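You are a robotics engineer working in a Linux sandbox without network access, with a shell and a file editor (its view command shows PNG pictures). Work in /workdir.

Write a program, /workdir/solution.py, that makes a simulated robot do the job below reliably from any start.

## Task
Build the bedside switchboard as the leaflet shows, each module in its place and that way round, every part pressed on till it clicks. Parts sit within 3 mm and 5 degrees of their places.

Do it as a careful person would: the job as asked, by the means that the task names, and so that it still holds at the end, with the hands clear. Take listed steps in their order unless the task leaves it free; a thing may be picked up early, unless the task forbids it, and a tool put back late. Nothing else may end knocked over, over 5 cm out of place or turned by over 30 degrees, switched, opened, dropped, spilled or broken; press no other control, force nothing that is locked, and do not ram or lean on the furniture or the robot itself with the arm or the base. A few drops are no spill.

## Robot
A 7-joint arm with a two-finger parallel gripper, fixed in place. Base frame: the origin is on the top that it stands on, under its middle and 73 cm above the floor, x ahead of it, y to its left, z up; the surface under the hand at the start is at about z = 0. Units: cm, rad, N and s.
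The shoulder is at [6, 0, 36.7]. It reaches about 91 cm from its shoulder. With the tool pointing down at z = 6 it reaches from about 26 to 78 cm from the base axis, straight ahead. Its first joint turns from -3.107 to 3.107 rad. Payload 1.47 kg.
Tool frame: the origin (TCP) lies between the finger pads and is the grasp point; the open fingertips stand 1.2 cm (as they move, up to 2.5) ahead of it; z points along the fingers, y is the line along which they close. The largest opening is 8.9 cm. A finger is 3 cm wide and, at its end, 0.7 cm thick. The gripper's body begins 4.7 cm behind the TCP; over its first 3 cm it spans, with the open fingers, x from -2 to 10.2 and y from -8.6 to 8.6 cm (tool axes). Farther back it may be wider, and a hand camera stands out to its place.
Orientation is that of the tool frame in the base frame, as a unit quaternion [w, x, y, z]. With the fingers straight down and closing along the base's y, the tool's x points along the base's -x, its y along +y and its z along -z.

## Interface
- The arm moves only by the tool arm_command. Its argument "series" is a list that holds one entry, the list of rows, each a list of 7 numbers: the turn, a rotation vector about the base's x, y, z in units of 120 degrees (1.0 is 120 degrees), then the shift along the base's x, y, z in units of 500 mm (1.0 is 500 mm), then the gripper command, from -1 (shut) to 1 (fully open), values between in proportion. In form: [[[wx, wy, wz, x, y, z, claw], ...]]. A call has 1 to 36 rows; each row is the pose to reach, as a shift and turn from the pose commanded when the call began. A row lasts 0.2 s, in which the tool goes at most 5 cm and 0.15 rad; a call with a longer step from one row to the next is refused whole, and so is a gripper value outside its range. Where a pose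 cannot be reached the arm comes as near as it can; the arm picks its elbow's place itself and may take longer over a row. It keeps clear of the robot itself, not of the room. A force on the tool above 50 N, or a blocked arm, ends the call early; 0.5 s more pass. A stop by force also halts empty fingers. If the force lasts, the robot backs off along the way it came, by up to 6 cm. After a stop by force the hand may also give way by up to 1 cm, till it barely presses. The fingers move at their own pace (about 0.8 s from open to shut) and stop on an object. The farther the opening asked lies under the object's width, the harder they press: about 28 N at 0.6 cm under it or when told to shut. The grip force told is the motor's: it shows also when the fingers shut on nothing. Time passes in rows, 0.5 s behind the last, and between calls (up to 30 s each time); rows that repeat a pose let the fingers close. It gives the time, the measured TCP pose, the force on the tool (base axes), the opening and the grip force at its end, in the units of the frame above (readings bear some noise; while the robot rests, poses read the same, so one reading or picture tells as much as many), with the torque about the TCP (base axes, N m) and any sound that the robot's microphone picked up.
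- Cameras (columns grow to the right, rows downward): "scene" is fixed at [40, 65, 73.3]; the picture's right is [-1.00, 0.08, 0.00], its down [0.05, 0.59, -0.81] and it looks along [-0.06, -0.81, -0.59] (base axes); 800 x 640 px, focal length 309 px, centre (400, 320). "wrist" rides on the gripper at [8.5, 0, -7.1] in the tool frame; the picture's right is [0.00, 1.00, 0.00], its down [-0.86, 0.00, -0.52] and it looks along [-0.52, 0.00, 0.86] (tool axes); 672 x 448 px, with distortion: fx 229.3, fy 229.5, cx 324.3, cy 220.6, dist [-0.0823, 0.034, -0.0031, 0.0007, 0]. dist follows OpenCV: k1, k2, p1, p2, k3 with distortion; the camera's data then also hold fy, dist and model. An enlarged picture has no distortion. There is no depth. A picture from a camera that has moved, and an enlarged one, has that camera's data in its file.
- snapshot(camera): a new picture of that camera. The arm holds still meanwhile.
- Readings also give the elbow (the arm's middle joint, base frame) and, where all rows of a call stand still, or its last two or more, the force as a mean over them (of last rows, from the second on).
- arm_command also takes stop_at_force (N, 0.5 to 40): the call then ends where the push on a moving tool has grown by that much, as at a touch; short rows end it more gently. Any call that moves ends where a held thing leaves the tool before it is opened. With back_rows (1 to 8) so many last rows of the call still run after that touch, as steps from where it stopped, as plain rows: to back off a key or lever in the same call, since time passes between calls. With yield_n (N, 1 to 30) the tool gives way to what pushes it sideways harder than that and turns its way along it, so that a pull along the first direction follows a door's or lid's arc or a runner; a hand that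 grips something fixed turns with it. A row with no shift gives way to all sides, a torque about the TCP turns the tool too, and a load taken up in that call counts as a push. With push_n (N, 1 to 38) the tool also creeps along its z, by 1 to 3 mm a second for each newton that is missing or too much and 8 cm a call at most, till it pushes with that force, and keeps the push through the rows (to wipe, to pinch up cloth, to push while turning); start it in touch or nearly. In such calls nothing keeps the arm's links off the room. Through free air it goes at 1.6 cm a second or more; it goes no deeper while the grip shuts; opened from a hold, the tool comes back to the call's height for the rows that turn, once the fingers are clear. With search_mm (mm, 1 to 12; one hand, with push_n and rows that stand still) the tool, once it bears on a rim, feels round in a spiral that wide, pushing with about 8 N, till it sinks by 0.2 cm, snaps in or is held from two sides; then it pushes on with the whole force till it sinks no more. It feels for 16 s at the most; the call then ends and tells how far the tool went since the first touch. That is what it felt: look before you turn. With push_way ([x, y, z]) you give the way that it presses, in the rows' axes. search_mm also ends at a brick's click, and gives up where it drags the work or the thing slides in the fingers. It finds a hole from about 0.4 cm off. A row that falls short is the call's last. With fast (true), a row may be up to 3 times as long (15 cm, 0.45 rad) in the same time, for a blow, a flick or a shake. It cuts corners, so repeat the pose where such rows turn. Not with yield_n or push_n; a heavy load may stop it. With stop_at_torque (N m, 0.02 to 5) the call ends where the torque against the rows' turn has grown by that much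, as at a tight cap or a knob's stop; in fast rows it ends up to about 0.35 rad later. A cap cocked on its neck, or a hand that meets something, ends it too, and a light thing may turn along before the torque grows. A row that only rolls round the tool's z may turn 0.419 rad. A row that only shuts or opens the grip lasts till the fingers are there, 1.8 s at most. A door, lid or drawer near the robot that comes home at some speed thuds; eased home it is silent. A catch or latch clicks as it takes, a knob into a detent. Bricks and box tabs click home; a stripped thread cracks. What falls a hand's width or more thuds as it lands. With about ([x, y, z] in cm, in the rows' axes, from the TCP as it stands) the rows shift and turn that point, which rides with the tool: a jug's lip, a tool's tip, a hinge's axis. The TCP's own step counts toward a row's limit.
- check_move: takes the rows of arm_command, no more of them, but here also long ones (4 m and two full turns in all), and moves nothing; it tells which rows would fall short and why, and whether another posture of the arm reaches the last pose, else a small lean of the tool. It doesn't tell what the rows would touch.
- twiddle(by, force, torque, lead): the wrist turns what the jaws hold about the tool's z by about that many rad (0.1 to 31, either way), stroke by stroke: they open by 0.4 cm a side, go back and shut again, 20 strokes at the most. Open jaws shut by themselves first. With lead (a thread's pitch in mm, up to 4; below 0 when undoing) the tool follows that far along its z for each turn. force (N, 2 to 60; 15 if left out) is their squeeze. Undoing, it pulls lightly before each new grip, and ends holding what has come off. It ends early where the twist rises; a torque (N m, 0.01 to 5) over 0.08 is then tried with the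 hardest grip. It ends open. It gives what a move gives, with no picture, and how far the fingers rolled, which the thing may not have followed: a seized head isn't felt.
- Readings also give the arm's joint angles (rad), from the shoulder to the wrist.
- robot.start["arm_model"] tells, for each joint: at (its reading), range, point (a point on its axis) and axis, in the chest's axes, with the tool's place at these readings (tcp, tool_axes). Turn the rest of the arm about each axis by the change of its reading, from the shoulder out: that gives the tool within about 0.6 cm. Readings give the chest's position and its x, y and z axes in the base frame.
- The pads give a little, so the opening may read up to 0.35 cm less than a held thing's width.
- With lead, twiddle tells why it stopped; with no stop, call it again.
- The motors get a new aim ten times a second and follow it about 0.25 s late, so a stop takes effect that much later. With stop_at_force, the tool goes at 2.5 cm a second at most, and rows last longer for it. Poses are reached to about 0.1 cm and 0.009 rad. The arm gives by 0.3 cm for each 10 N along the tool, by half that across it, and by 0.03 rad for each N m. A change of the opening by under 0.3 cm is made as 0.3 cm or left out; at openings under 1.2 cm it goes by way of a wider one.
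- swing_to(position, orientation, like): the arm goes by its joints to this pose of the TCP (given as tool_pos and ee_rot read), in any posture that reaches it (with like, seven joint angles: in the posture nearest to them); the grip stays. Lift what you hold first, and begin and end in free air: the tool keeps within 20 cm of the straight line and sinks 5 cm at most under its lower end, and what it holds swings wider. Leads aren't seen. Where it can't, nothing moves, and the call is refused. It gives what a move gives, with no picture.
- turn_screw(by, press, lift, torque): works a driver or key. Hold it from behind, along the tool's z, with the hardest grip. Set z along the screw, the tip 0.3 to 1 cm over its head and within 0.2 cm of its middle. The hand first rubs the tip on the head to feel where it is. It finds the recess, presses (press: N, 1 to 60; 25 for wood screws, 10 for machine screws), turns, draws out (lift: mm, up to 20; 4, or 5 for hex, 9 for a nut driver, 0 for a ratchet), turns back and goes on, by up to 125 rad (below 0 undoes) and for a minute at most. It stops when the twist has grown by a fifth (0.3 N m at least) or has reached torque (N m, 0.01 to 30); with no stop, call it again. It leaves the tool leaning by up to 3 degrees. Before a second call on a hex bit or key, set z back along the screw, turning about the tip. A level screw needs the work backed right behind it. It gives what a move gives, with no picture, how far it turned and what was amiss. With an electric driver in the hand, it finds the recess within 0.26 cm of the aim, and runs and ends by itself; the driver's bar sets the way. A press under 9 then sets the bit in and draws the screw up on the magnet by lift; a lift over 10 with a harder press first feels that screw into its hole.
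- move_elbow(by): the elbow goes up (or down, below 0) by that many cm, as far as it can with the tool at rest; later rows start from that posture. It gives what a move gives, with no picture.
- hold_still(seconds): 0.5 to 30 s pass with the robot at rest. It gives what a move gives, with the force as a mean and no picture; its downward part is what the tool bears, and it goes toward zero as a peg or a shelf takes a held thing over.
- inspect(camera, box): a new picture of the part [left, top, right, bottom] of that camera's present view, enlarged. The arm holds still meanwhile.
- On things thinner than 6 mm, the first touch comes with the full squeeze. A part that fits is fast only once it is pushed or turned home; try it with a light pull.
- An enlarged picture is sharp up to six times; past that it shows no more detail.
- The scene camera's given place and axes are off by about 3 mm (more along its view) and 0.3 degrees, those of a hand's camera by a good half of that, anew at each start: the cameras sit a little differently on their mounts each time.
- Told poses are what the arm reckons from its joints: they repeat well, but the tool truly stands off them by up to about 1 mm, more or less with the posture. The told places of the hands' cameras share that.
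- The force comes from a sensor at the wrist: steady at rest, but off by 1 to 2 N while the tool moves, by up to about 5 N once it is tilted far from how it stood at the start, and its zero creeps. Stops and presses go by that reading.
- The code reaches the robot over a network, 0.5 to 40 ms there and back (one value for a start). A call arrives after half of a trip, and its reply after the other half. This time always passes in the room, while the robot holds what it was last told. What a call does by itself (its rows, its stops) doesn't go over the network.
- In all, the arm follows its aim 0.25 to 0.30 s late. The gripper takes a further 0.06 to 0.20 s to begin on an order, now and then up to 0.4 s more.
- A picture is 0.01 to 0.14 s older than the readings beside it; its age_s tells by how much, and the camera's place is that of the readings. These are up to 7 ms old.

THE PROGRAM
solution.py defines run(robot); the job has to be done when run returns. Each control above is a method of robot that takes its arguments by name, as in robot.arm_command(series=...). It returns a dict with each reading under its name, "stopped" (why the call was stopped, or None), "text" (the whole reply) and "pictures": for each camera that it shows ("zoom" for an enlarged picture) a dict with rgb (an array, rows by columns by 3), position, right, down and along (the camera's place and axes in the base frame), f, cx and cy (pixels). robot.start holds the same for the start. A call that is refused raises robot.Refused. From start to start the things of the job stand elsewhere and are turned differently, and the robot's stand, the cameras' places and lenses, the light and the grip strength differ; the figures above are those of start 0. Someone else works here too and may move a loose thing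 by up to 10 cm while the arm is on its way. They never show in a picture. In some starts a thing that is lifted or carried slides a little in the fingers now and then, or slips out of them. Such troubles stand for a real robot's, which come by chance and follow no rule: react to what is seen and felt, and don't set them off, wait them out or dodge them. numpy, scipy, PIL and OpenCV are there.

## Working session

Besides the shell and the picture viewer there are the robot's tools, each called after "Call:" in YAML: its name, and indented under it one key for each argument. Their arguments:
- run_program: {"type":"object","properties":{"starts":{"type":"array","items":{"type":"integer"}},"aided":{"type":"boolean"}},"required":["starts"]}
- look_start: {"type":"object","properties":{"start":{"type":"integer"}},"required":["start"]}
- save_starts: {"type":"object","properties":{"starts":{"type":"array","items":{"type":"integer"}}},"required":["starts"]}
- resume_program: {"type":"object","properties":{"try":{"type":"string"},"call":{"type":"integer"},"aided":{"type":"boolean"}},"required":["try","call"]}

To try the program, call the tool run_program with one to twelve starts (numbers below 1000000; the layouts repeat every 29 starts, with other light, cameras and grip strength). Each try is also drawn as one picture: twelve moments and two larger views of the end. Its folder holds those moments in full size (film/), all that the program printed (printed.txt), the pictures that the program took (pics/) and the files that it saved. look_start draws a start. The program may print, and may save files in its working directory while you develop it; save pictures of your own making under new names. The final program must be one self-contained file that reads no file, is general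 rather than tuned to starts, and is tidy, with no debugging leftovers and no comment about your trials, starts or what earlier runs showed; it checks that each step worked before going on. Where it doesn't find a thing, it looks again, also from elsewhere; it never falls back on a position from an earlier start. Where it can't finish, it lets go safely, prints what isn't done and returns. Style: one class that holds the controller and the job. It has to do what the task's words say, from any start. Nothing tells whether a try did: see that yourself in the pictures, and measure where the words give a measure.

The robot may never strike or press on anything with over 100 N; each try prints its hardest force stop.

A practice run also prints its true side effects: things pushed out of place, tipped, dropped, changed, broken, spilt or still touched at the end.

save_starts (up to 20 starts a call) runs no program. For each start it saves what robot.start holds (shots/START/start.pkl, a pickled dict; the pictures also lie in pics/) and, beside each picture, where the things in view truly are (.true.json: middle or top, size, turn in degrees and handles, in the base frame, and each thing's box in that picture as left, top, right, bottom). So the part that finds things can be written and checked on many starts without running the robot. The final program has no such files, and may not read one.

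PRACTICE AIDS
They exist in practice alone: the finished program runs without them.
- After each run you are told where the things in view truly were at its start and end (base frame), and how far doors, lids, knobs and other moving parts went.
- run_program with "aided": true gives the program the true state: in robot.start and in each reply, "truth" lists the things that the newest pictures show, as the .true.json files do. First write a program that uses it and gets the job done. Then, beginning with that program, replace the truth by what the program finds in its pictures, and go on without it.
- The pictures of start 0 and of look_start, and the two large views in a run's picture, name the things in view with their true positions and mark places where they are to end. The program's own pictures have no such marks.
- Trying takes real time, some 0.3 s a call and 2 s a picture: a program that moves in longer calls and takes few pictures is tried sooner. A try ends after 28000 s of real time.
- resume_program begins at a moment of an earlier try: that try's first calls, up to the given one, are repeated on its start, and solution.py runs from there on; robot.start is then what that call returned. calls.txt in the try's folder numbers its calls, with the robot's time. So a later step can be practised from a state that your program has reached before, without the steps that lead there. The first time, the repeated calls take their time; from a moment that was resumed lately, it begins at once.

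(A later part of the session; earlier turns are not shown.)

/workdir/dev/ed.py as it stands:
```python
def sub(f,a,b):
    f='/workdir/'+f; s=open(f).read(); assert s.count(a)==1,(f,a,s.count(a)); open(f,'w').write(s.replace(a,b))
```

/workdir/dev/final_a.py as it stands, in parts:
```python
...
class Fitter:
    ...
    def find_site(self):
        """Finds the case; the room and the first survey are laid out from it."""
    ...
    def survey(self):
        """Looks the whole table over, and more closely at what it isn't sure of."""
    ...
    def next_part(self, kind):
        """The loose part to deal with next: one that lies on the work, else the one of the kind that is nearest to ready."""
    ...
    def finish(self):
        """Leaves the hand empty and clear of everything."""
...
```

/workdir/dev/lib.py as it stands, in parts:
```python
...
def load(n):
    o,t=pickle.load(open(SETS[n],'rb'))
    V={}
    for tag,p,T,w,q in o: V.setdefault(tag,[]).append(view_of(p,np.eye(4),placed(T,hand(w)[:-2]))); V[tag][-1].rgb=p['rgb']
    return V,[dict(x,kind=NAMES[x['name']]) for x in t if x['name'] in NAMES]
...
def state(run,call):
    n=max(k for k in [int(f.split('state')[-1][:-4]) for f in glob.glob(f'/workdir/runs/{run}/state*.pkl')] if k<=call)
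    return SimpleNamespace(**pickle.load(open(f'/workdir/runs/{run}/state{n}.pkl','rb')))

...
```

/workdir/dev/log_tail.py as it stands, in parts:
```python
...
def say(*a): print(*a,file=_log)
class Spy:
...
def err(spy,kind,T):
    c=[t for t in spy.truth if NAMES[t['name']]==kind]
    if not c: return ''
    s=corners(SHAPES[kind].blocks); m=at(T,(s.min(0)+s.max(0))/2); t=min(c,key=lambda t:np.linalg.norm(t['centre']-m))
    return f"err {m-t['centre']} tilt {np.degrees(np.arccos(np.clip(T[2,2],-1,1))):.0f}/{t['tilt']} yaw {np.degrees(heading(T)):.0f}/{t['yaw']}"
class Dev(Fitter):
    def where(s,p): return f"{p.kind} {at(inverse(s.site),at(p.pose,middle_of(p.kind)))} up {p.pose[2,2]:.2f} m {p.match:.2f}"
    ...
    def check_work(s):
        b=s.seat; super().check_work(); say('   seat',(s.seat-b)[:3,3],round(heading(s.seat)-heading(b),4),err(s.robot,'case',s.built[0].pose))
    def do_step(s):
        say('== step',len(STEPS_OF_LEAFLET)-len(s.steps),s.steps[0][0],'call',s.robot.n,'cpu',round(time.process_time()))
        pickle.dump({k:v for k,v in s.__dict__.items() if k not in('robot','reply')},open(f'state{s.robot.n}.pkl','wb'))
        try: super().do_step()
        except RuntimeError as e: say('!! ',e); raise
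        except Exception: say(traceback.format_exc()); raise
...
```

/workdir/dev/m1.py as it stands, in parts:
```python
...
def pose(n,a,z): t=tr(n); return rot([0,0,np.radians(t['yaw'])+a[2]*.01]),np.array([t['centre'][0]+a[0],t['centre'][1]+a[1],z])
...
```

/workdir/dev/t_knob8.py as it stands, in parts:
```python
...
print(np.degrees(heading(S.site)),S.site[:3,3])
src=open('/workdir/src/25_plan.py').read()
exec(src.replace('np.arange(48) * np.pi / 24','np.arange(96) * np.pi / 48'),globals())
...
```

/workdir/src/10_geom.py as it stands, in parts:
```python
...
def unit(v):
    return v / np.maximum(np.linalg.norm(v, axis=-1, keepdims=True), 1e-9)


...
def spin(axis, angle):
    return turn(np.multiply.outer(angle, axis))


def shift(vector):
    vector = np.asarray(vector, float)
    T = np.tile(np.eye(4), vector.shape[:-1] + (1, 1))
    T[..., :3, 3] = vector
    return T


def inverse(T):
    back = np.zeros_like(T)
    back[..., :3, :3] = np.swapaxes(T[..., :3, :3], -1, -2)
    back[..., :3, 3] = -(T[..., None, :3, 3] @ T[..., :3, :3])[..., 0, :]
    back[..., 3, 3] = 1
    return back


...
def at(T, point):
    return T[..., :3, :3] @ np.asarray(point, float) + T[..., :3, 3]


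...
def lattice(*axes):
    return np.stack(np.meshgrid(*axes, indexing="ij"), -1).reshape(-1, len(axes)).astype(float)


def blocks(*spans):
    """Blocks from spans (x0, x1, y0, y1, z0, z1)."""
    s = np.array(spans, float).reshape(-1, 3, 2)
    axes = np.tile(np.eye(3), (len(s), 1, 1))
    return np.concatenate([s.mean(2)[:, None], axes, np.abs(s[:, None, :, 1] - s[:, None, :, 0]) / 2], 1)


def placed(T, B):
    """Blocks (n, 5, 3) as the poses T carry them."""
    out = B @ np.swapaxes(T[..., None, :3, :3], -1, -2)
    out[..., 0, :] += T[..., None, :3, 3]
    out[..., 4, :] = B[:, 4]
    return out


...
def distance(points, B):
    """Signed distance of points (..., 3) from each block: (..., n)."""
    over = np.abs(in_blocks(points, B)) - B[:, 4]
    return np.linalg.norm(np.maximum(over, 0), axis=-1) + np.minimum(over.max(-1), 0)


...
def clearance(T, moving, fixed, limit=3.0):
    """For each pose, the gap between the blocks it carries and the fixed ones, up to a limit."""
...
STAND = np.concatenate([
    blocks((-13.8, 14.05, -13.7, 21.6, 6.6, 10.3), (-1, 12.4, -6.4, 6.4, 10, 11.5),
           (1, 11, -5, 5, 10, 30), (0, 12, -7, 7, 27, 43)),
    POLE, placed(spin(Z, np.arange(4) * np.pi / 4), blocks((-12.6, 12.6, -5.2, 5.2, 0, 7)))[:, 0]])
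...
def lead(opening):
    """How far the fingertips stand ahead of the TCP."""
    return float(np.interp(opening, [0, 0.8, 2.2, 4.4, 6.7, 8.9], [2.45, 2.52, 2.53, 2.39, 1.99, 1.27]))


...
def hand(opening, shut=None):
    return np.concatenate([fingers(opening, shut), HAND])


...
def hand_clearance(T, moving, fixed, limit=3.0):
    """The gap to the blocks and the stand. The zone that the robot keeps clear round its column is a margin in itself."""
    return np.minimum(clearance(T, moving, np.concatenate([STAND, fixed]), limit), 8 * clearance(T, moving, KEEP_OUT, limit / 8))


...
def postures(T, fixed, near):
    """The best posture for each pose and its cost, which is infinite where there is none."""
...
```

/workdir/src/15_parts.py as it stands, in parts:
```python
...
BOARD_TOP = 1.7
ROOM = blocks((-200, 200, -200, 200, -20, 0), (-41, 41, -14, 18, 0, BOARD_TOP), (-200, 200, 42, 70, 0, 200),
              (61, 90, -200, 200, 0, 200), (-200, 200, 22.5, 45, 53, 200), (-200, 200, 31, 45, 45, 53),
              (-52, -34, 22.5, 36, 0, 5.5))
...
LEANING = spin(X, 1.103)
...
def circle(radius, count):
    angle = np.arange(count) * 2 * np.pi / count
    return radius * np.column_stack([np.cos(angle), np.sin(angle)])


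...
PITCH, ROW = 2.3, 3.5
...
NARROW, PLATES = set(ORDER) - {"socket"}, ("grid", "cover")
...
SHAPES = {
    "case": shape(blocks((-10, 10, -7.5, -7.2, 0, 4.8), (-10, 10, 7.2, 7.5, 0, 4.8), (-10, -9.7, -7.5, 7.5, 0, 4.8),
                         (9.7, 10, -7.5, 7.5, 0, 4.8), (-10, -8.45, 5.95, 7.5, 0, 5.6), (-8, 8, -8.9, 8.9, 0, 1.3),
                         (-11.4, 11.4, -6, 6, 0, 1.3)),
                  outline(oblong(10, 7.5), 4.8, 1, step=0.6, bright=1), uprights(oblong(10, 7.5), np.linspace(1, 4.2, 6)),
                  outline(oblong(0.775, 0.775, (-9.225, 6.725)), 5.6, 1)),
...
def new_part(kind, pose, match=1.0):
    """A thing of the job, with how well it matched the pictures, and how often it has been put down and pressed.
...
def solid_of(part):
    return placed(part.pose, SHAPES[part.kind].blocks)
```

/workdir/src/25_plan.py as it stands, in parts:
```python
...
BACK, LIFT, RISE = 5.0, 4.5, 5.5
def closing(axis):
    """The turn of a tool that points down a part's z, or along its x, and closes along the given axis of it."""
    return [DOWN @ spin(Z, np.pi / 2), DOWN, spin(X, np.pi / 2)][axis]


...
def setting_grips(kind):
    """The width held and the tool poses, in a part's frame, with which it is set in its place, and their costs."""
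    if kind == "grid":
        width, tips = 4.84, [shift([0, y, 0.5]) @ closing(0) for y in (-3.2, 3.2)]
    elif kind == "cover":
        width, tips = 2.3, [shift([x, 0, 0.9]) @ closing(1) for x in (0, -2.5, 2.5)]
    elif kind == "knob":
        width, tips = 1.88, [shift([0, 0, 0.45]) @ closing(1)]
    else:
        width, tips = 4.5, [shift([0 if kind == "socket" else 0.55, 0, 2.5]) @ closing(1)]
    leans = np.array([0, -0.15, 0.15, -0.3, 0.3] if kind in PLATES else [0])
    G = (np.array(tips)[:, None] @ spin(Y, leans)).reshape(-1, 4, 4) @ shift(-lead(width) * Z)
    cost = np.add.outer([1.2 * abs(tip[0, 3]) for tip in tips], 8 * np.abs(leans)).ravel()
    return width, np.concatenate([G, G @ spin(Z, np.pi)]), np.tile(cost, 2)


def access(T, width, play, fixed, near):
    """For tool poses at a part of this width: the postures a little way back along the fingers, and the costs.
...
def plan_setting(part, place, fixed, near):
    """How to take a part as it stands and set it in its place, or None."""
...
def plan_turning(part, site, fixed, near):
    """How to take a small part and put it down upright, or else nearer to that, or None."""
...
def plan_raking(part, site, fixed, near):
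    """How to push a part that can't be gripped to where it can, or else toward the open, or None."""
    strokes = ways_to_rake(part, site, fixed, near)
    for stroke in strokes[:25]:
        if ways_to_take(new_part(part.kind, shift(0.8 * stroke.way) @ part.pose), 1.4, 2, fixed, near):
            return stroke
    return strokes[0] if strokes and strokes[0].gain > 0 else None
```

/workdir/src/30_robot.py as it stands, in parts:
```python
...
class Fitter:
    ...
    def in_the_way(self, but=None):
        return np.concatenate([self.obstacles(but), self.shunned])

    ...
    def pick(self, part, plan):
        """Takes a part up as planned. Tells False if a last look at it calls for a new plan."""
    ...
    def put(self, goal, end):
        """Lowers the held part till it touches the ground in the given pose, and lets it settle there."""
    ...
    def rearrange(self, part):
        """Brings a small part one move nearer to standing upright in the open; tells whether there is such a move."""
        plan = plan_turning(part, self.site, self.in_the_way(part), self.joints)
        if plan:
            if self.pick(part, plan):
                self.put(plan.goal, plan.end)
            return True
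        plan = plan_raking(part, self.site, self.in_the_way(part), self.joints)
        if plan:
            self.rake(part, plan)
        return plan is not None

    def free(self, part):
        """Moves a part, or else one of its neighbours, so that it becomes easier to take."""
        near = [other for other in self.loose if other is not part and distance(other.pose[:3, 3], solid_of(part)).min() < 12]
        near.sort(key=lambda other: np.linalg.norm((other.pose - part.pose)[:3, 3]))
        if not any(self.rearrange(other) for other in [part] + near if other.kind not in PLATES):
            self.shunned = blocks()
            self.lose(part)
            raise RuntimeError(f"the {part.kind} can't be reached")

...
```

```bash
cd /workdir/dev; sed -n 55,100p ../runs/027_start26/log.txt | cut -c1-200; ls ../runs/027_start26/state*.pkl | head; cat > t_g2.py <<'EOF'
from lib import *
S=state('027_start26',80); print(vars(S).keys())
g=[p for p in S.loose if p.kind=='grid'][0]; print(g.pose)
room=placed(S.site,np.concatenate([ROOM,placed(shift(19.5*Y)@LEANING,SHAPES['leaflet'].blocks)]))
place=S.site@shift((BOARD_TOP+4.2)*Z)
near=np.array([0,-.5,0,2.6,0,1,0.])
for name,fixed in (('room',np.concatenate([room]+[solid_of(p) for p in S.built])),('all',np.concatenate([room]+[solid_of(p) for p in S.built+S.loose if p is not g]))):
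  width,G,price=setting_grips('grid')
  there,far=postures(shift(RISE*Z)@place@G,fixed,near)
  print(name,'far',far)
  for d in ((0,0),(.3,0),(-.3,0),(0,.3),(0,-.3)):
    T=shift([*d,0])@g.pose@G
    print(d,access(T,width,1.4,fixed,near)[1], access(T,width,.8,fixed,near)[1])
  T=g.pose@G
  print('hand',hand_clearance(T,hand(width+.8,width),fixed)); print('stand',clearance(T,hand(width+.8,width),STAND)); print(postures(T,fixed,near)[1]); print(T[:,:3,3].T)
EOF
python3 t_g2.py
```

```text
   stock knob [-24.48  12.2    2.45] up 1.00 m 0.79
   stock knob [ 10.01 -13.32   2.45] up 1.00 m 0.78
   stock socket [20.9  10.81  3.35] up 1.00 m 0.84
   missing []
== step 0 grid call 40 cpu 32
41 67.0 <genexpr><travel<view_from_above  [-0.02 -0.08 21.  ] w 8.89 F [-0.3  0.1 -0.1]   
42 photo view_from_above<check_work [210, 48, 438, 270]
43 71.3 <genexpr><travel<view_from_above  [ 0.   -0.02 20.95] w 8.89 F [ 0.1  0.  -0.2]   
44 photo view_from_above<check_work [209, 48, 438, 270]
   seat [-0.01 -0.01 -0.  ] 0.0001 
45 75.0 grip<pick<rearrange  [ 0.01 -0.01 20.95] w 5.89 F [ 0.1 -0.1 -0.2]   
46 76.2 <genexpr><travel<pick  [ 0.85  6.8  22.4 ] w 5.89 F [ 0.3  0.3 -0.3]   
47 77.6 <genexpr><travel<pick  [ 0.2  13.18  8.91] w 5.89 F [ 0.7  0.5 -0.3]   
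48 photo pick<rearrange [251, 157, 395, 264]
   confirm dimmer [-4.11 12.81  2.77] up 0.04 m 0.70 moved [ 0.09 -0.13 -0.  ] True 
49 80.1 approach<pick<rearrange {'stop_at_force': 6} [-2.56 12.99  4.93] w 5.89 F [ 0.8  0.8 -0.1]   
50 81.8 pick<rearrange<<genexpr>  [-2.56 12.99  4.94] w 4.48 F [0.4 0.6 0. ]   
51 83.2 withdraw<pick<rearrange  [-2.54 12.93  9.43] w 4.48 F [ 1.   0.5 -1.2]   
52 84.8 <genexpr><travel<put  [ 1.81  2.05 22.26] w 4.48 F [ 0.   0.5 -0.4]   
53 87.5 <genexpr><travel<put  [ 27.55 -20.24   6.37] w 4.48 F [-1.2 -1.2  2.7]   
54 90.8 put<rearrange<<genexpr> {'stop_at_force': 3} [ 26.6  -24.04   3.6 ] w 4.48 F [-0.7 -1.   3.4]   STOP stopped in row 10: the force on the tool changed by as much as was asked; the commanded pos
55 92.0 let_go<put<rearrange  [ 26.51 -23.94   3.63] w 5.66 F [-0.7 -0.9  3. ]   
56 93.3 withdraw<put<rearrange  [ 27.52 -20.1    6.75] w 5.66 F [-0.8 -1.   2.7]   
57 94.2 grip<pick<do_step  [ 27.55 -20.1    6.76] w 6.27 F [-0.8 -0.9  3. ]   
58 97.2 <genexpr><travel<pick  [-2.8   6.43 18.71] w 6.27 F [-1.  -0.6  1.8]   
59 99.1 <genexpr><travel<pick  [-34.47  -2.83   9.39] w 6.27 F [0.2 0.5 0.4]   
60 photo pick<do_step [51, 0, 599, 307]
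   confirm grid [-30.23  -2.79   2.33] up 1.00 m 0.96 moved [-0.04  0.03 -0.  ] True 
61 103.6 approach<pick<do_step {'stop_at_force': 6} [-33.84  -2.91   4.37] w 6.27 F [0.  0.3 0.2]   
62 105.6 pick<do_step  [-33.84  -2.93   4.55] w 4.83 F [ 0.  -0.4  4. ]   
63 108.7 withdraw<pick<do_step  [-35.38   2.84   8.85] w 4.83 F [-0.1  0.2 -1. ]   
64 110.4 <genexpr><travel<hover  [-17.69   7.97  17.22] w 4.83 F [-0.3 -0.1 -0.5] dq 0.17  
65 112.2 <genexpr><travel<hover  [-0.05  3.61 13.8 ] w 4.83 F [ 0.  -0.7 -1.1]   
66 photo check_hold<set_in [0, 0, 672, 349]
   hold grid [ 0.    0.02 -0.06] [0. 0. 0.] 
67 117.1 set_in<do_step {'stop_at_force': 4} [-0.01  3.63  8.91] w 4.83 F [-0.7 -0.3  0.3]   STOP stopped in row 12: the force on the tool changed by as much as was asked; the commanded pose now lies 
68 118.8 let_go<do_step  [-0.01  3.64  8.92] w 5.66 F [ 0.  -0.4  0.3]   
69 120.4 do_step  [-0.03  3.57 11.9 ] w 5.66 F [-0.2 -0.4  0.3]   
70 122.3 grip<press_home<do_step  [-0.02  3.59 11.93] w 0.0 F [-0.1 -0.2  0.3]   
71 125.4 <genexpr><travel<hover  [-0.02 -0.03 12.75] w 0.0 F [-0.2  0.3 -0.2] dq 0.11  
72 128.5 press_home<do_step {'stop_at_force': 5} [0.03 0.04 9.88] w 0.0 F [-0.3  0.   0.6]   STOP stopped in row 7: the force on the tool changed by as much as was asked; the commanded pose now lies o
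73 130.8 push<press<press_home {'push_n': 36, 'yield_n': 2} [-0.01  0.02  9.74] w 0.0 F [-3.   0.  35.2]  HEARD snap 
74 132.4 push<press<press_home {'push_n': 2, 'yield_n': 2} [-0.36 -0.44  9.73] w 0.0 F [ 1.2 -0.7  2.4]   
75 134.0 press_home<do_step  [-0.43 -0.58 12.61] w 0.0 F [-0.1  0.  -0.3]   
== step 1 indicator call 75 cpu 53
76 136.1 grip<view_from_above<check_work  [-0.4  -0.56 12.59] w 8.89 F [-0.1  0.1 -0.2]   
../runs/027_start26/state117.pkl
../runs/027_start26/state160.pkl
../runs/027_start26/state190.pkl
../runs/027_start26/state218.pkl
../runs/027_start26/state246.pkl
../runs/027_start26/state264.pkl
../runs/027_start26/state304.pkl
../runs/027_start26/state314.pkl
../runs/027_start26/state360.pkl
../runs/027_start26/state389.pkl
dict_keys(['lens', 'mount', 'room', 'leaflet', 'shunned', 'site', 'seat', 'white', 'overview', 'lost_at', 'held', 'hold', 'taken_from', 'loose', 'built', 'steps', 'clicks', 'searches', 'surveys', 'checked', 'opening', 'popped', 'pose', 'joints', 'width'])Traceback (most recent call last):
  File "/workdir/dev/t_g2.py", line 3, in <module>
    g=[p for p in S.loose if p.kind=='grid'][0]; print(g.pose)
      ~~~~~~~~~~~~~~~~~~~~~~~~~~~~~~~~~~~~~~^^^
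IndexError: list index out of range
```

```bash
cd /workdir/dev; ls ../runs/027_start26/state*.pkl | sort -V | head -3; sed -i "s/state('027_start26',80)/state('027_start26',45)/" t_g2.py; python3 t_g2.py
```

```text
../runs/027_start26/state40.pkl
../runs/027_start26/state75.pkl
../runs/027_start26/state117.pkl
dict_keys(['lens', 'mount', 'room', 'leaflet', 'shunned', 'site', 'seat', 'white', 'overview', 'lost_at', 'held', 'hold', 'taken_from', 'loose', 'built', 'steps', 'clicks', 'searches', 'surveys', 'checked', 'opening', 'popped', 'pose', 'joints', 'width'])
[[ 0.69 -0.72 -0.   17.41]
 [ 0.72  0.69  0.   25.34]
 [ 0.   -0.    1.    1.63]
 [ 0.    0.    0.    1.  ]]
room far [0.24 0.21 0.73 0.26 1.34 0.2  0.26 0.54 0.3  1.1  0.86 0.96 1.14 1.2  1.39 0.9  1.02 1.06 1.38 1.25]
(0, 0) [ inf  inf  inf  inf  inf  inf 1.58  inf  inf  inf  inf  inf  inf  inf  inf  inf 2.09  inf  inf  inf] [ inf  inf  inf  inf  inf  inf 1.53  inf  inf  inf  inf  inf  inf  inf  inf  inf 2.05  inf  inf  inf]
(0.3, 0) [ inf  inf 2.24  inf  inf  inf 1.57  inf  inf  inf  inf  inf 1.82  inf  inf  inf 2.09  inf  inf  inf] [ inf  inf 2.2   inf  inf  inf 1.53  inf  inf  inf  inf  inf 1.78  inf  inf  inf 2.04  inf  inf  inf]
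(-0.3, 0) [ inf  inf  inf  inf  inf  inf 1.58  inf  inf  inf  inf  inf  inf  inf  inf  inf 2.09  inf  inf  inf] [ inf  inf  inf  inf  inf  inf 1.53  inf  inf  inf  inf  inf  inf  inf  inf  inf 2.05  inf  inf  inf]
(0, 0.3) [ inf  inf  inf  inf  inf  inf 1.45  inf  inf  inf  inf  inf 1.93  inf  inf  inf 1.96  inf  inf  inf] [ inf  inf 2.33  inf  inf  inf 1.41  inf  inf  inf  inf  inf 1.91  inf  inf  inf 1.92  inf  inf  inf]
(0, -0.3) [inf inf inf inf inf inf inf inf inf inf inf inf inf inf inf inf inf inf inf inf] [inf inf inf inf inf inf inf inf inf inf inf inf inf inf inf inf inf inf inf inf]
hand [-0.37 -1.27  0.21 -2.18 -0.01 -0.3   0.2  -1.15 -0.02 -2.03 -0.37 -1.27  0.21 -2.18 -0.01 -0.3   0.2  -1.15 -0.02 -2.03]
stand [-0.37 -1.27  0.33 -2.18  1.03 -0.3   0.37 -1.15  1.04 -2.03 -0.37 -1.27  0.33 -2.18  1.03 -0.3   0.37 -1.15  1.04 -2.03]
[1.67 1.05 1.77 0.73 1.99 1.29 0.98 1.74 0.65 1.71 1.82 1.71 1.35 1.85 1.09 1.6  1.49 1.4  1.56 1.24]
[[19.72 19.47 19.97 19.23 20.21 15.1  14.85 15.35 14.6  15.59 19.72 19.47 19.97 19.23 20.21 15.1  14.85 15.35 14.6  15.59]
 [23.13 23.37 22.89 23.6  22.65 27.55 27.79 27.31 28.02 27.08 23.13 23.37 22.89 23.6  22.65 27.55 27.79 27.31 28.02 27.08]
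 [ 4.45  4.43  4.43  4.35  4.35  4.44  4.42  4.42  4.34  4.34  4.45  4.43  4.43  4.35  4.35  4.44  4.42  4.42  4.34  4.34]]
all far [0.24 0.21 0.73 0.26 1.34 0.2  0.26 0.54 0.3  1.1  0.86 0.96 1.14 1.2  1.39 0.9  1.02 1.06 1.38 1.25]
(0, 0) [ inf  inf  inf  inf  inf  inf 1.58  inf  inf  inf  inf  inf  inf  inf  inf  inf 2.09  inf  inf  inf] [ inf  inf  inf  inf  inf  inf 1.53  inf  inf  inf  inf  inf  inf  inf  inf  inf 2.05  inf  inf  inf]
(0.3, 0) [ inf  inf 2.24  inf  inf  inf 1.57  inf  inf  inf  inf  inf 1.82  inf  inf  inf 2.09  inf  inf  inf] [ inf  inf 2.2   inf  inf  inf 1.53  inf  inf  inf  inf  inf 1.78  inf  inf  inf 2.04  inf  inf  inf]
(-0.3, 0) [ inf  inf  inf  inf  inf  inf 1.58  inf  inf  inf  inf  inf  inf  inf  inf  inf 2.09  inf  inf  inf] [ inf  inf  inf  inf  inf  inf 1.53  inf  inf  inf  inf  inf  inf  inf  inf  inf 2.05  inf  inf  inf]
(0, 0.3) [ inf  inf  inf  inf  inf  inf 1.45  inf  inf  inf  inf  inf 1.93  inf  inf  inf 1.96  inf  inf  inf] [ inf  inf 2.33  inf  inf  inf 1.41  inf  inf  inf  inf  inf 1.91  inf  inf  inf 1.92  inf  inf  inf]
(0, -0.3) [inf inf inf inf inf inf inf inf inf inf inf inf inf inf inf inf inf inf inf inf] [inf inf inf inf inf inf inf inf inf inf inf inf inf inf inf inf inf inf inf inf]
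hand [-0.37 -1.27  0.21 -2.18 -0.01 -0.3   0.2  -1.15 -0.02 -2.03 -0.37 -1.27  0.21 -2.18 -0.01 -0.3   0.2  -1.15 -0.02 -2.03]
stand [-0.37 -1.27  0.33 -2.18  1.03 -0.3   0.37 -1.15  1.04 -2.03 -0.37 -1.27  0.33 -2.18  1.03 -0.3   0.37 -1.15  1.04 -2.03]
[1.67 1.05 1.77 0.73 1.99 1.29 0.98 1.74 0.65 1.71 1.82 1.71 1.35 1.85 1.09 1.6  1.49 1.4  1.56 1.24]
[[19.72 19.47 19.97 19.23 20.21 15.1  14.85 15.35 14.6  15.59 19.72 19.47 19.97 19.23 20.21 15.1  14.85 15.35 14.6  15.59]
 [23.13 23.37 22.89 23.6  22.65 27.55 27.79 27.31 28.02 27.08 23.13 23.37 22.89 23.6  22.65 27.55 27.79 27.31 28.02 27.08]
 [ 4.45  4.43  4.43  4.35  4.35  4.44  4.42  4.42  4.34  4.34  4.45  4.43  4.43  4.35  4.35  4.44  4.42  4.42  4.34  4.34]]
```

```bash
cd /workdir/dev; nproc; cat > t_g3.py <<'EOF'
from lib import *
import lib
from multiprocessing import Pool
def scene(n):
    t={}
    for f in glob.glob(f'/workdir/shots/{n}/pics/*.true.json'):
        for x in json.load(open(f)): t[(x['name'],tuple(np.round(x.get('centre',x.get('top')))))]=x
    t=list(t.values()); get=lambda s:[x for x in t if x['name']==s]
    pose=lambda x:shift([*x['centre'][:2],x['foot_top_z'][0]])@spin(Z,np.radians(x['yaw']))
    if not get('cover plate') or not get('grid frame'): return None
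    C=pose(get('cover plate')[0]); site=C@shift([-27,2.5,-1.7])
    room=placed(site,np.concatenate([ROOM,placed(shift(19.5*Y)@LEANING,SHAPES['leaflet'].blocks)]))
    small=[placed(shift(x['centre']),blocks((-1.7,1.7,-1.7,1.7,-1.1,1.1))) for x in t if 'module' in x['name'] or 'knob' in x['name']]
    return site,np.concatenate([room,solid_of(new_part('case',site@shift(1.7*Z)))]),new_part('grid',pose(get('grid frame')[0])),new_part('cover',C),np.concatenate(small)
near=np.array([0,-.5,0,2.6,0,1,0.])
def job(n):
    sc=scene(n)
    if sc is None: return f'{n} unseen',[]
    site,room,grid,cover,small=sc; rng=np.random.default_rng(n); out=f'{n}:'; bad=[]
    for part,other,z in ((grid,cover,5.9),(cover,None,6.7)):
        place=site@shift(z*Z); fixed=np.concatenate([room]+([solid_of(other)] if other else []))
        a=[plan_setting(new_part(part.kind,shift([*d,0])@part.pose),place,fixed,near) is not None for d in circle(.5,6)]
        b=[]
        for k in range(60):
            if len(b)>=16: break
            d=rng.uniform(3,10)*circle(1,360)[rng.integers(360)]; p=new_part(part.kind,shift([*d,0])@part.pose@spin(Z,rng.uniform(-.4,.4)))
            x,y,_=at(inverse(site),p.pose[:3,3])
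            if hand_clearance(shift(.3*Z)@p.pose[None],SHAPES[p.kind].blocks,fixed)[0]<0 or abs(x)>40 or not -13<y<17: continue
            b.append(plan_setting(p,place,fixed,near) is not None)
            if not b[-1]: bad.append((n,p.kind,p.pose))
        out+=f' {part.kind} {sum(a)}/6 moved {sum(b)}/{len(b)}'
    return out,bad
if __name__=='__main__':
    res=Pool(8).map(job,range(29),1)
    for o,b in res: print(o)
    bad=sum([b for o,b in res],[]); pickle.dump(bad,open('/tmp/bad.pkl','wb')); print(len(bad),[(n,k,P[:2,3].round().tolist()) for n,k,P in bad])
EOF
time OMP_NUM_THREADS=1 OPENBLAS_NUM_THREADS=1 python3 t_g3.py
```

```text
2multiprocessing.pool.RemoteTraceback: 
"""
Traceback (most recent call last):
  File "/workdir/dev/t_g3.py", line 17, in job
    sc=scene(n)
  File "/workdir/dev/t_g3.py", line 7, in scene
    for x in json.load(open(f)): t[(x['name'],tuple(np.round(x.get('centre',x.get('top')))))]=x
                                    ~^^^^^^^^
TypeError: string indices must be integers, not 'str'
"""

The above exception was the direct cause of the following exception:

Traceback (most recent call last):
  File "/workdir/dev/t_g3.py", line 34, in <module>
    res=Pool(8).map(job,range(29),1)
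TypeError: string indices must be integers, not 'str'

real	0m0.635s
user	0m0.545s
sys	0m0.085s
```

```bash
cd /workdir/dev; sed -i "s/for x in json.load(open(f)): /for x in json.load(open(f))['things']: /; s/Pool(8)/Pool(2)/" t_g3.py; time OMP_NUM_THREADS=1 OPENBLAS_NUM_THREADS=1 timeout 300 python3 t_g3.py
```

```text
0: grid 6/6 moved 16/16 cover 6/6 moved 16/16
1: grid 6/6 moved 16/16 cover 6/6 moved 15/16
2: grid 6/6 moved 16/16 cover 6/6 moved 16/16
3: grid 6/6 moved 16/16 cover 6/6 moved 16/16
4: grid 6/6 moved 16/16 cover 6/6 moved 16/16
5: grid 6/6 moved 16/16 cover 6/6 moved 16/16
6: grid 6/6 moved 16/16 cover 6/6 moved 16/16
7: grid 6/6 moved 15/16 cover 6/6 moved 16/16
8: grid 6/6 moved 16/16 cover 6/6 moved 16/16
9: grid 6/6 moved 15/16 cover 6/6 moved 16/16
10: grid 6/6 moved 16/16 cover 6/6 moved 16/16
11: grid 6/6 moved 16/16 cover 6/6 moved 16/16
12: grid 6/6 moved 16/16 cover 6/6 moved 16/16
13: grid 6/6 moved 16/16 cover 6/6 moved 16/16
14: grid 6/6 moved 16/16 cover 6/6 moved 14/16
15: grid 6/6 moved 16/16 cover 6/6 moved 14/16
16: grid 6/6 moved 16/16 cover 6/6 moved 16/16
17: grid 6/6 moved 15/16 cover 6/6 moved 16/16
18: grid 6/6 moved 16/16 cover 6/6 moved 15/16
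19: grid 6/6 moved 16/16 cover 6/6 moved 16/16
20: grid 6/6 moved 16/16 cover 6/6 moved 16/16
21: grid 1/6 moved 0/0 cover 6/6 moved 16/16
22: grid 6/6 moved 16/16 cover 6/6 moved 16/16
23: grid 6/6 moved 16/16 cover 6/6 moved 15/16
24: grid 6/6 moved 16/16 cover 6/6 moved 16/16
25: grid 6/6 moved 16/16 cover 6/6 moved 16/16
26: grid 4/6 moved 10/16 cover 6/6 moved 16/16
27: grid 6/6 moved 16/16 cover 6/6 moved 16/16
28: grid 6/6 moved 16/16 cover 6/6 moved 16/16
16 [(1, 'cover', [21.0, -12.0]), (7, 'grid', [23.0, 14.0]), (9, 'grid', [9.0, 22.0]), (14, 'cover', [16.0, -16.0]), (14, 'cover', [18.0, -15.0]), (15, 'cover', [19.0, -14.0]), (15, 'cover', [21.0, -12.0]), (17, 'grid', [21.0, 16.0]), (18, 'cover', [14.0, -18.0]), (23, 'cover', [22.0, -3.0]), (26, 'grid', [12.0, 24.0]), (26, 'grid', [15.0, 21.0]), (26, 'grid', [17.0, 21.0]), (26, 'grid', [16.0, 18.0]), (26, 'grid', [18.0, 21.0]), (26, 'grid', [18.0, 21.0])]
real	0m26.290s
user	0m49.810s
sys	0m0.562s
```

```bash
cd /workdir/dev; cat > t_g4.py <<'EOF'
from t_g3 import *
site,room,grid,cover,small=scene(21); print(site,grid.pose,cover.pose,at(inverse(site),grid.pose[:3,3]))
r='029_start50'; S=state(r,min(int(f.split('state')[-1][:-4]) for f in glob.glob(f'/workdir/runs/{r}/state*.pkl')))
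print(S.site,[ (p.kind,p.pose[:3,3],at(inverse(S.site),p.pose[:3,3])) for p in S.loose if p.kind in PLATES])
g=[p for p in S.loose if p.kind=='grid'][0]
fixed=np.concatenate([S.room]+[solid_of(p) for p in S.built])
width,G,price=setting_grips('grid'); place=S.seat
print(postures(shift(RISE*Z)@place@G,fixed,near)[1])
for d in circle(.5,6): print(access(shift([*d,0])@g.pose@G,width,1.4,fixed,near)[1])
EOF
python3 t_g4.py
```

```text
[[ 0.   1.   0.  33. ]
 [-1.   0.   0.  25.5]
 [ 0.   0.   1.   0. ]
 [ 0.   0.   0.   1. ]] [[ 0.45 -0.89  0.   19.1 ]
 [ 0.89  0.45  0.   50.7 ]
 [ 0.    0.    1.   -0.3 ]
 [ 0.    0.    0.    1.  ]] [[ 0.   1.   0.  30.5]
 [-1.   0.   0.  -1.5]
 [ 0.   0.   1.   1.7]
 [ 0.   0.   0.   1. ]] [-25.2 -13.9  -0.3]
[[ 0.    1.    0.   33.  ]
 [-1.    0.    0.   25.57]
 [ 0.    0.    1.    0.  ]
 [ 0.    0.    0.    1.  ]] [('grid', array([19.16, 50.78,  1.35]), array([-25.22, -13.82,   1.35])), ('cover', array([30.5 , -1.47,  1.62]), array([27.03, -2.52,  1.62]))]
[0.29 0.31 0.61 0.32 0.99 0.25 0.28 0.52 0.33 0.99 0.81 0.93 0.9  1.   0.94 0.85 0.95 0.93 1.   1.06]
[ inf  inf 1.14  inf  inf 1.05 1.02  inf 1.01  inf  inf  inf 1.2   inf  inf 1.32 1.35  inf 1.37  inf]
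[ inf  inf 1.12  inf  inf 1.02 0.96  inf 0.94  inf  inf  inf 1.19  inf  inf 1.29 1.29  inf 1.28  inf]
[ inf  inf 1.12  inf  inf 0.95 0.87  inf 0.88  inf  inf  inf 1.2   inf  inf 1.22 1.19  inf 1.23  inf]
[1.05  inf 1.14  inf  inf 0.91 0.83 1.1  0.88 1.39 1.33  inf 1.22  inf  inf 1.19 1.16 1.26 1.23 1.25]
[ inf  inf 1.16  inf  inf 0.95 0.87  inf 0.88  inf  inf  inf 1.23  inf  inf 1.22 1.2   inf 1.23  inf]
[ inf  inf 1.16  inf  inf 1.02 0.97  inf 0.94  inf  inf  inf 1.22  inf  inf 1.3  1.3   inf 1.29  inf]
```

```bash
cd /workdir/dev; python3 - <<'EOF'
from ed import sub
sub('src/25_plan.py','''[shift([0, y, 0.5]) @ closing(0) for y in (-3.2, 3.2)]''','''[shift([x, y, 0.5]) @ closing(0) for x, y in ((0, -3.2), (0, 3.2), (PITCH, -3.2), (PITCH, 3.2), (-PITCH, 3.2))]''')
EOF
time OMP_NUM_THREADS=1 OPENBLAS_NUM_THREADS=1 timeout 300 python3 t_g3.py | grep -v "grid 6/6 moved 16/16 cover 6/6 moved 16/16"; cat drop_tail.py resume_tail.py | head -80; cat guard.py; cat build.sh; cat log_tail.py
```

```text
1: grid 6/6 moved 16/16 cover 6/6 moved 15/16
9: grid 6/6 moved 15/16 cover 6/6 moved 16/16
14: grid 6/6 moved 16/16 cover 6/6 moved 14/16
15: grid 6/6 moved 16/16 cover 6/6 moved 14/16
18: grid 6/6 moved 16/16 cover 6/6 moved 15/16
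21: grid 6/6 moved 0/0 cover 6/6 moved 16/16
23: grid 6/6 moved 16/16 cover 6/6 moved 15/16
26: grid 6/6 moved 12/16 cover 6/6 moved 16/16
12 [(1, 'cover', [21.0, -12.0]), (9, 'grid', [9.0, 22.0]), (14, 'cover', [16.0, -16.0]), (14, 'cover', [18.0, -15.0]), (15, 'cover', [19.0, -14.0]), (15, 'cover', [21.0, -12.0]), (18, 'cover', [14.0, -18.0]), (23, 'cover', [22.0, -3.0]), (26, 'grid', [12.0, 24.0]), (26, 'grid', [15.0, 21.0]), (26, 'grid', [17.0, 21.0]), (26, 'grid', [16.0, 18.0])]


class Dropper(Dev):
    def __init__(s,robot):
        super().__init__(robot)
        s.rng=np.random.default_rng(int(robot.start['pictures']['scene']['rgb'].sum())+SEED); s.last=None
    def hover(s,T,near):
        key=(s.held.kind,len(s.steps)) if s.held else None
        if key and key!=s.last: s.last=key; s.todo=int(s.rng.random()<DROPS.get(key[0],DROPS['module']))
        if key and s.todo>0:
            s.todo-=1
            goal=settle_joints(T[None],near[None])[0][0]
            stops=route(s.joints,goal,s.carried(),s.obstacles())
            qs=np.concatenate([sweep(a,b) for a,b in zip([s.joints]+list(stops),stops)])
            d=np.linalg.norm((arm(qs)[0]-T)[:,:2,3],axis=1); want=s.rng.uniform(0,20 if key[0] in PLATES else 7)
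            i=int(np.argmax(d<want)) if (d<want).any() else len(qs)-1
            s.travel(qs[i]); say('DROP',key[0],at(inverse(s.site),at(s.pose@s.hold,middle_of(key[0]))))
            s.glide(s.pose,opening=s.width+1.5)
        super().hover(T,near)
    def account_for_parts(s):
        lost=s.lost_at is not None
        super().account_for_parts()
        if lost:
            for p in s.loose:
                if not hasattr(p,'told'): say('   FOUND',s.where(p),err(s.robot,p.kind,p.pose))
        for p in s.loose: p.told=1
def run(robot):
    spy=Spy(robot); f=spy.f=Dropper(spy)
    try: f.work()
    except Exception: say(traceback.format_exc()); print(traceback.format_exc()[-600:])
    print('sim',round(f.reply['time']),'calls',spy.n)
SEED=2; DROPS=dict(grid=0,cover=0.3,knob=0.5,module=0.6)

def run(robot):
    spy=Spy(robot)
    st=pickle.load(open('STATEFILE','rb'))
    robot.start['pictures']={'wrist':st['lens']}
    f=spy.f=Dev(spy); f.__dict__.update(st); f.read(robot.start)
    for p in f.loose+f.built: p.misfits=[]; p.seam=getattr(p,'seam',None)
    SETUP
    try: f.work()
    except Exception: say(traceback.format_exc()); print(traceback.format_exc()[-600:])
    print('sim',round(f.reply['time']),'calls',spy.n)

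import faulthandler,sys
faulthandler.dump_traceback_later(GUARD, exit=True, file=sys.__stderr__)
#!/bin/bash
# build.sh [guard_seconds tail.py ...] : concatenates src/*.py (and, for practice, a wall-clock guard and tails) into solution.py
cd /workdir; cat src/[0-9]*.py > solution.py
if [ $# -gt 0 ]; then sed "s/GUARD/$1/" dev/guard.py >> solution.py; shift; [ $# -gt 0 ] && cat "$@" >> solution.py; fi
python3 -c "import ast;ast.parse(open('solution.py').read())"; wc -l solution.py; grep -n "^\s*while " solution.py


import pickle, time, traceback
NAMES={'surface case':'case','grid frame':'grid','cover plate':'cover','indicator module':'indicator','white switch module':'switch','dimmer module':'dimmer','fan regulator module':'fan','three-pin module':'socket','red switch module':'red','charger module':'charger','blank module':'blank','small knob':'knob'}
np.set_printoptions(suppress=True, precision=2, linewidth=200)
_log=open('log.txt','w',buffering=1)
def say(*a): print(*a,file=_log)
class Spy:
    def __init__(s,robot): s.r=robot; s.n=0; s.start=robot.start; s.Refused=robot.Refused; s.truth=[]; s.f=None; s.states={}
    def __getattr__(s,name):
        def call(**k):
            s.n+=1
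            fr=sys._getframe(1); who=[]
            for _ in range(12):
                if fr is None or fr.f_code.co_name in('work','run'): break
                if fr.f_code.co_name not in who+['glide','swing','<listcomp>','inner']: who.append(fr.f_code.co_name)
                fr=fr.f_back
            try: r=getattr(s.r,name)(**k)
            except s.Refused as e:
                s.n-=1; say('  ',name,'<'.join(who[:3]),'REFUSED',str(e)[:200],s.f.joints,np.array(k.get('like',0)))
                if name=='swing_to':
                    T=arm(np.array([k['like']]))[0][0]; s.n+=1
                    try: say('   CHECK',s.r.check_move(series=[[[*(rotation_vector(T@inverse(s.f.pose))/np.radians(120)).tolist(),*((T-s.f.pose)[:3,3]/50).tolist(),0.0]]])['text'][:400].replace('\n',' '))
                    except s.Refused as e2: s.n-=1; say('   CHECK refused',str(e2)[:100])
                raise
            if r.get('truth'): s.truth=[t for t in r['truth'] if t['name'] in NAMES and 'size' in t]
            if name=='inspect': say(s.n,'photo','<'.join(who[1:3]),k['box']); return r
            f=s.f; p=np.array(r['tool_pos'])
            if f is not None and f.site is not None: p=at(inverse(f.site),p)
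            o={a:b for a,b in k.items() if a not in('series','position','orientation','like','push_way')}
            dq=''
            if name=='swing_to': d=np.abs(np.array(r['joint angles'])-k['like']).max(); dq=f'dq {d:.2f}' if d>.1 else ''
            heard=r['text'].partition('heard:')[2].split('\n')[0]
            say(s.n,f"{r['time']:.1f}",'<'.join(who[:3]),o or '',p,'w',r['gripper_width'],'F',np.array(r['ft_force']),dq,'HEARD'+heard if heard else '',('STOP '+r['stopped'][:110]) if r['stopped'] else '')
            return r
        return call
def err(spy,kind,T):
    c=[t for t in spy.truth if NAMES[t['name']]==kind]
    if not c: return ''
    s=corners(SHAPES[kind].blocks); m=at(T,(s.min(0)+s.max(0))/2); t=min(c,key=lambda t:np.linalg.norm(t['centre']-m))
    return f"err {m-t['centre']} tilt {np.degrees(np.arccos(np.clip(T[2,2],-1,1))):.0f}/{t['tilt']} yaw {np.degrees(heading(T)):.0f}/{t['yaw']}"
class Dev(Fitter):
    def where(s,p): return f"{p.kind} {at(inverse(s.site),at(p.pose,middle_of(p.kind)))} up {p.pose[2,2]:.2f} m {p.match:.2f}"
    def take_stock(s,views,span,least):
        old=list(s.loose); super().take_stock(views,span,least)
        for p in s.loose:
            if not any(p is o for o in old) or span is WHOLE: say('   stock',s.where(p))
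        say('   missing',s.missing())
    def search_work(s):
        super().search_work(); say('   on work',[s.where(p) for p in s.loose if s.over_work(p)])
    def confirm(s,p,v):
        b=p.pose; r=super().confirm(p,v); say('   confirm',s.where(p),'moved',(p.pose-b)[:3,3],r,err(s.robot,p.kind,p.pose)); return r
    def check_hold(s):
        h=s.hold; super().check_hold()
        say('   hold',s.held.kind,(s.hold-h)[:3,3],rotation_vector(s.hold@inverse(h)),err(s.robot,s.held.kind,s.pose@s.hold))
    def check_work(s):
        b=s.seat; super().check_work(); say('   seat',(s.seat-b)[:3,3],round(heading(s.seat)-heading(b),4),err(s.robot,'case',s.built[0].pose))
    def do_step(s):
        say('== step',len(STEPS_OF_LEAFLET)-len(s.steps),s.steps[0][0],'call',s.robot.n,'cpu',round(time.process_time()))
        pickle.dump({k:v for k,v in s.__dict__.items() if k not in('robot','reply')},open(f'state{s.robot.n}.pkl','wb'))
        try: super().do_step()
        except RuntimeError as e: say('!! ',e); raise
        except Exception: say(traceback.format_exc()); raise
def run(robot):
    spy=Spy(robot); f=spy.f=Dev(spy)
    try: f.work()
    except Exception: say(traceback.format_exc()); print(traceback.format_exc()[-600:])
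    print('sim',round(f.reply['time']),'calls',spy.n)
real	0m30.374s
user	0m58.081s
sys	0m0.112s
```

```bash
cd /workdir/dev; python3 - <<'EOF'
from ed import sub
sub('src/25_plan.py','''        width, tips = 4.84, [shift([x, y, 0.5]) @ closing(0) for x, y in ((0, -3.2), (0, 3.2), (PITCH, -3.2), (PITCH, 3.2), (-PITCH, 3.2))]
''','''        width, tips = 4.84, [shift([x * PITCH, y * 3.2, 0.5]) @ closing(0) for x, y in ((0, -1), (0, 1), (1, -1), (1, 1), (-1, 1))]
''')
open('/workdir/src/25_plan.py','a').write('''

def plan_towing(part, fixed, near):
    """How to draw a plate to where it can be gripped, with the shut fingers hooked in one of its openings, or None."""
    x, y, z, lean, flip = lattice([-2.5 * PITCH, 2.5 * PITCH], [-ROW, ROW], [0.75], [0, -0.2, 0.2, -0.4, 0.4], [0, np.pi]).T
    hooks = part.pose @ shift(np.column_stack([x, y, z])) @ closing(0) @ spin(Y, lean) @ spin(Z, flip) @ shift(-lead(0) * Z)
    q, cost = access(hooks, 0, 0, fixed, near)
    width, G, _ = setting_grips(part.kind)
    for way in np.concatenate([circle(far, 16) for far in (4, 6, 9)]) @ [X, Y]:
        path = shift(np.outer([0.3, 0.65, 1], way))
        price = np.where(unit((hooks - part.pose)[:, :3, 3]) @ unit(way) > 0.6, cost + 3 * np.abs(lean), np.inf)
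        if np.isfinite(price.min()) and hand_clearance(shift(0.4 * Z) @ path @ part.pose, SHAPES[part.kind].blocks, fixed).min() > 0:
            price += access(path[-1] @ hooks, 0, 0, fixed, near)[1]
            if np.isfinite(price.min() + access(path[1] @ part.pose @ G, width, 1.4, fixed, near)[1].min()):
                return SimpleNamespace(begin=hooks[price.argmin()], start=q[price.argmin()], way=way)
    return None
''')
sub('src/30_robot.py','''        """Brings a small part one move nearer to standing upright in the open; tells whether there is such a move."""
        plan = plan_turning(part, self.site, self.in_the_way(part), self.joints)
        if plan:
            if self.pick(part, plan):
                self.put(plan.goal, plan.end)
            return True
        plan = plan_raking(part, self.site, self.in_the_way(part), self.joints)
''','''        """Brings a part one move nearer to standing upright in the open; tells whether there is such a move."""
        fixed, plate = self.in_the_way(part), part.kind in PLATES
        plan = None if plate else plan_turning(part, self.site, fixed, self.joints)
        if plan:
            if self.pick(part, plan):
                self.put(plan.goal, plan.end)
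            return True
        plan = plan_towing(part, fixed, self.joints) if plate else plan_raking(part, self.site, fixed, self.joints)
''')
sub('src/30_robot.py','''        near.sort(key=lambda other: np.linalg.norm((other.pose - part.pose)[:3, 3]))
        if not any(self.rearrange(other) for other in [part] + near if other.kind not in PLATES):
''','''        near.sort(key=lambda other: np.linalg.norm((other.pose - part.pose)[:3, 3]) + 3 * other.moves)
        if not (self.rearrange(part) or any(self.rearrange(other) for other in near if other.kind not in PLATES)):
''')
EOF
cat > t_g5.py <<'EOF'
from t_g3 import *
for n,k,P in pickle.load(open('/tmp/bad.pkl','rb')):
    site,room,grid,cover,small=scene(n); p=new_part(k,P)
    if k=='grid': room=np.concatenate([room,solid_of(cover)])
    small=small[distance(small[:,0],solid_of(p))[:,0]>2.5]
    t=time.time(); r=[plan_towing(p,f,near) for f in (room,np.concatenate([room,small]) if k=='grid' else room)]
    print(n,k,P[:2,3].round(),[a and (a.way[:2].round(1).tolist(),at(inverse(P),a.begin[:3,3]).round(1).tolist()) for a in r],round(time.time()-t,1))
EOF
python3 t_g5.py
```

```text
1 cover [ 21. -12.] [([4.0, 0.0], [-5.8, 4.0, 3.2]), ([4.0, 0.0], [-5.8, 4.0, 3.2])] 0.1
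9 grid [ 9. 22.] [([3.7, 1.5], [5.7, 4.5, 3.0]), ([3.7, 1.5], [5.7, 4.5, 3.0])] 0.2
14 cover [ 16. -16.] [([4.0, 0.0], [-5.8, 4.0, 3.2]), ([4.0, 0.0], [-5.8, 4.0, 3.2])] 0.1
14 cover [ 18. -15.] [([4.0, 0.0], [-5.8, 4.0, 3.2]), ([4.0, 0.0], [-5.8, 4.0, 3.2])] 0.1
15 cover [ 19. -14.] [([4.0, 0.0], [-5.8, 4.0, 3.2]), ([4.0, 0.0], [-5.8, 4.0, 3.2])] 0.1
15 cover [ 21. -12.] [([4.0, 0.0], [-5.8, 4.0, 3.2]), ([4.0, 0.0], [-5.8, 4.0, 3.2])] 0.1
18 cover [ 14. -18.] [([4.0, 0.0], [-5.7, 4.0, 3.2]), ([4.0, 0.0], [-5.7, 4.0, 3.2])] 0.1
23 cover [22. -3.] [([3.7, 1.5], [-5.8, 4.5, 3.0]), ([3.7, 1.5], [-5.8, 4.5, 3.0])] 0.1
26 grid [12. 24.] [([4.0, 0.0], [5.8, -3.5, 3.2]), ([4.0, 0.0], [5.8, -3.5, 3.2])] 0.1
26 grid [15. 21.] [([4.0, 0.0], [5.8, -3.5, 3.2]), ([3.7, 1.5], [5.8, -3.5, 3.2])] 0.1
26 grid [17. 21.] [([4.0, 0.0], [5.8, -3.0, 3.2]), ([1.5, 3.7], [5.8, 3.5, 3.2])] 0.1
26 grid [16. 18.] [([5.5, 2.3], [5.7, -3.0, 3.2]), None] 0.5
```

```bash
cd /workdir/dev; cat > tow_tail.py <<'EOF'


_grips=setting_grips
def setting_grips(kind):
    width,G,price=_grips(kind)
    return width,G,price+(50*(np.abs(G[:,0,3])<1) if kind=='grid' else 0)
def run(robot):
    spy=Spy(robot); f=spy.f=Dev(spy)
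    try:
        f.find_site(); f.survey()
        for kind in PLATES:
            p=f.next_part(kind); say('TOW',f.where(p),p.pose[:3,3]); say('TOWED',f.rearrange(p)); p=f.next_part(kind); say('NOW',f.where(p),p.pose[:3,3],err(spy,kind,p.pose))
            if kind=='grid': f.do_step(); f.check_work()
        f.finish()
    except Exception: say(traceback.format_exc()); print(traceback.format_exc()[-600:])
    print('sim',round(f.reply['time']),'calls',spy.n)
EOF
cd /workdir; dev/build.sh 900 dev/log_tail.py dev/tow_tail.py
```

```text
2028 solution.py
```

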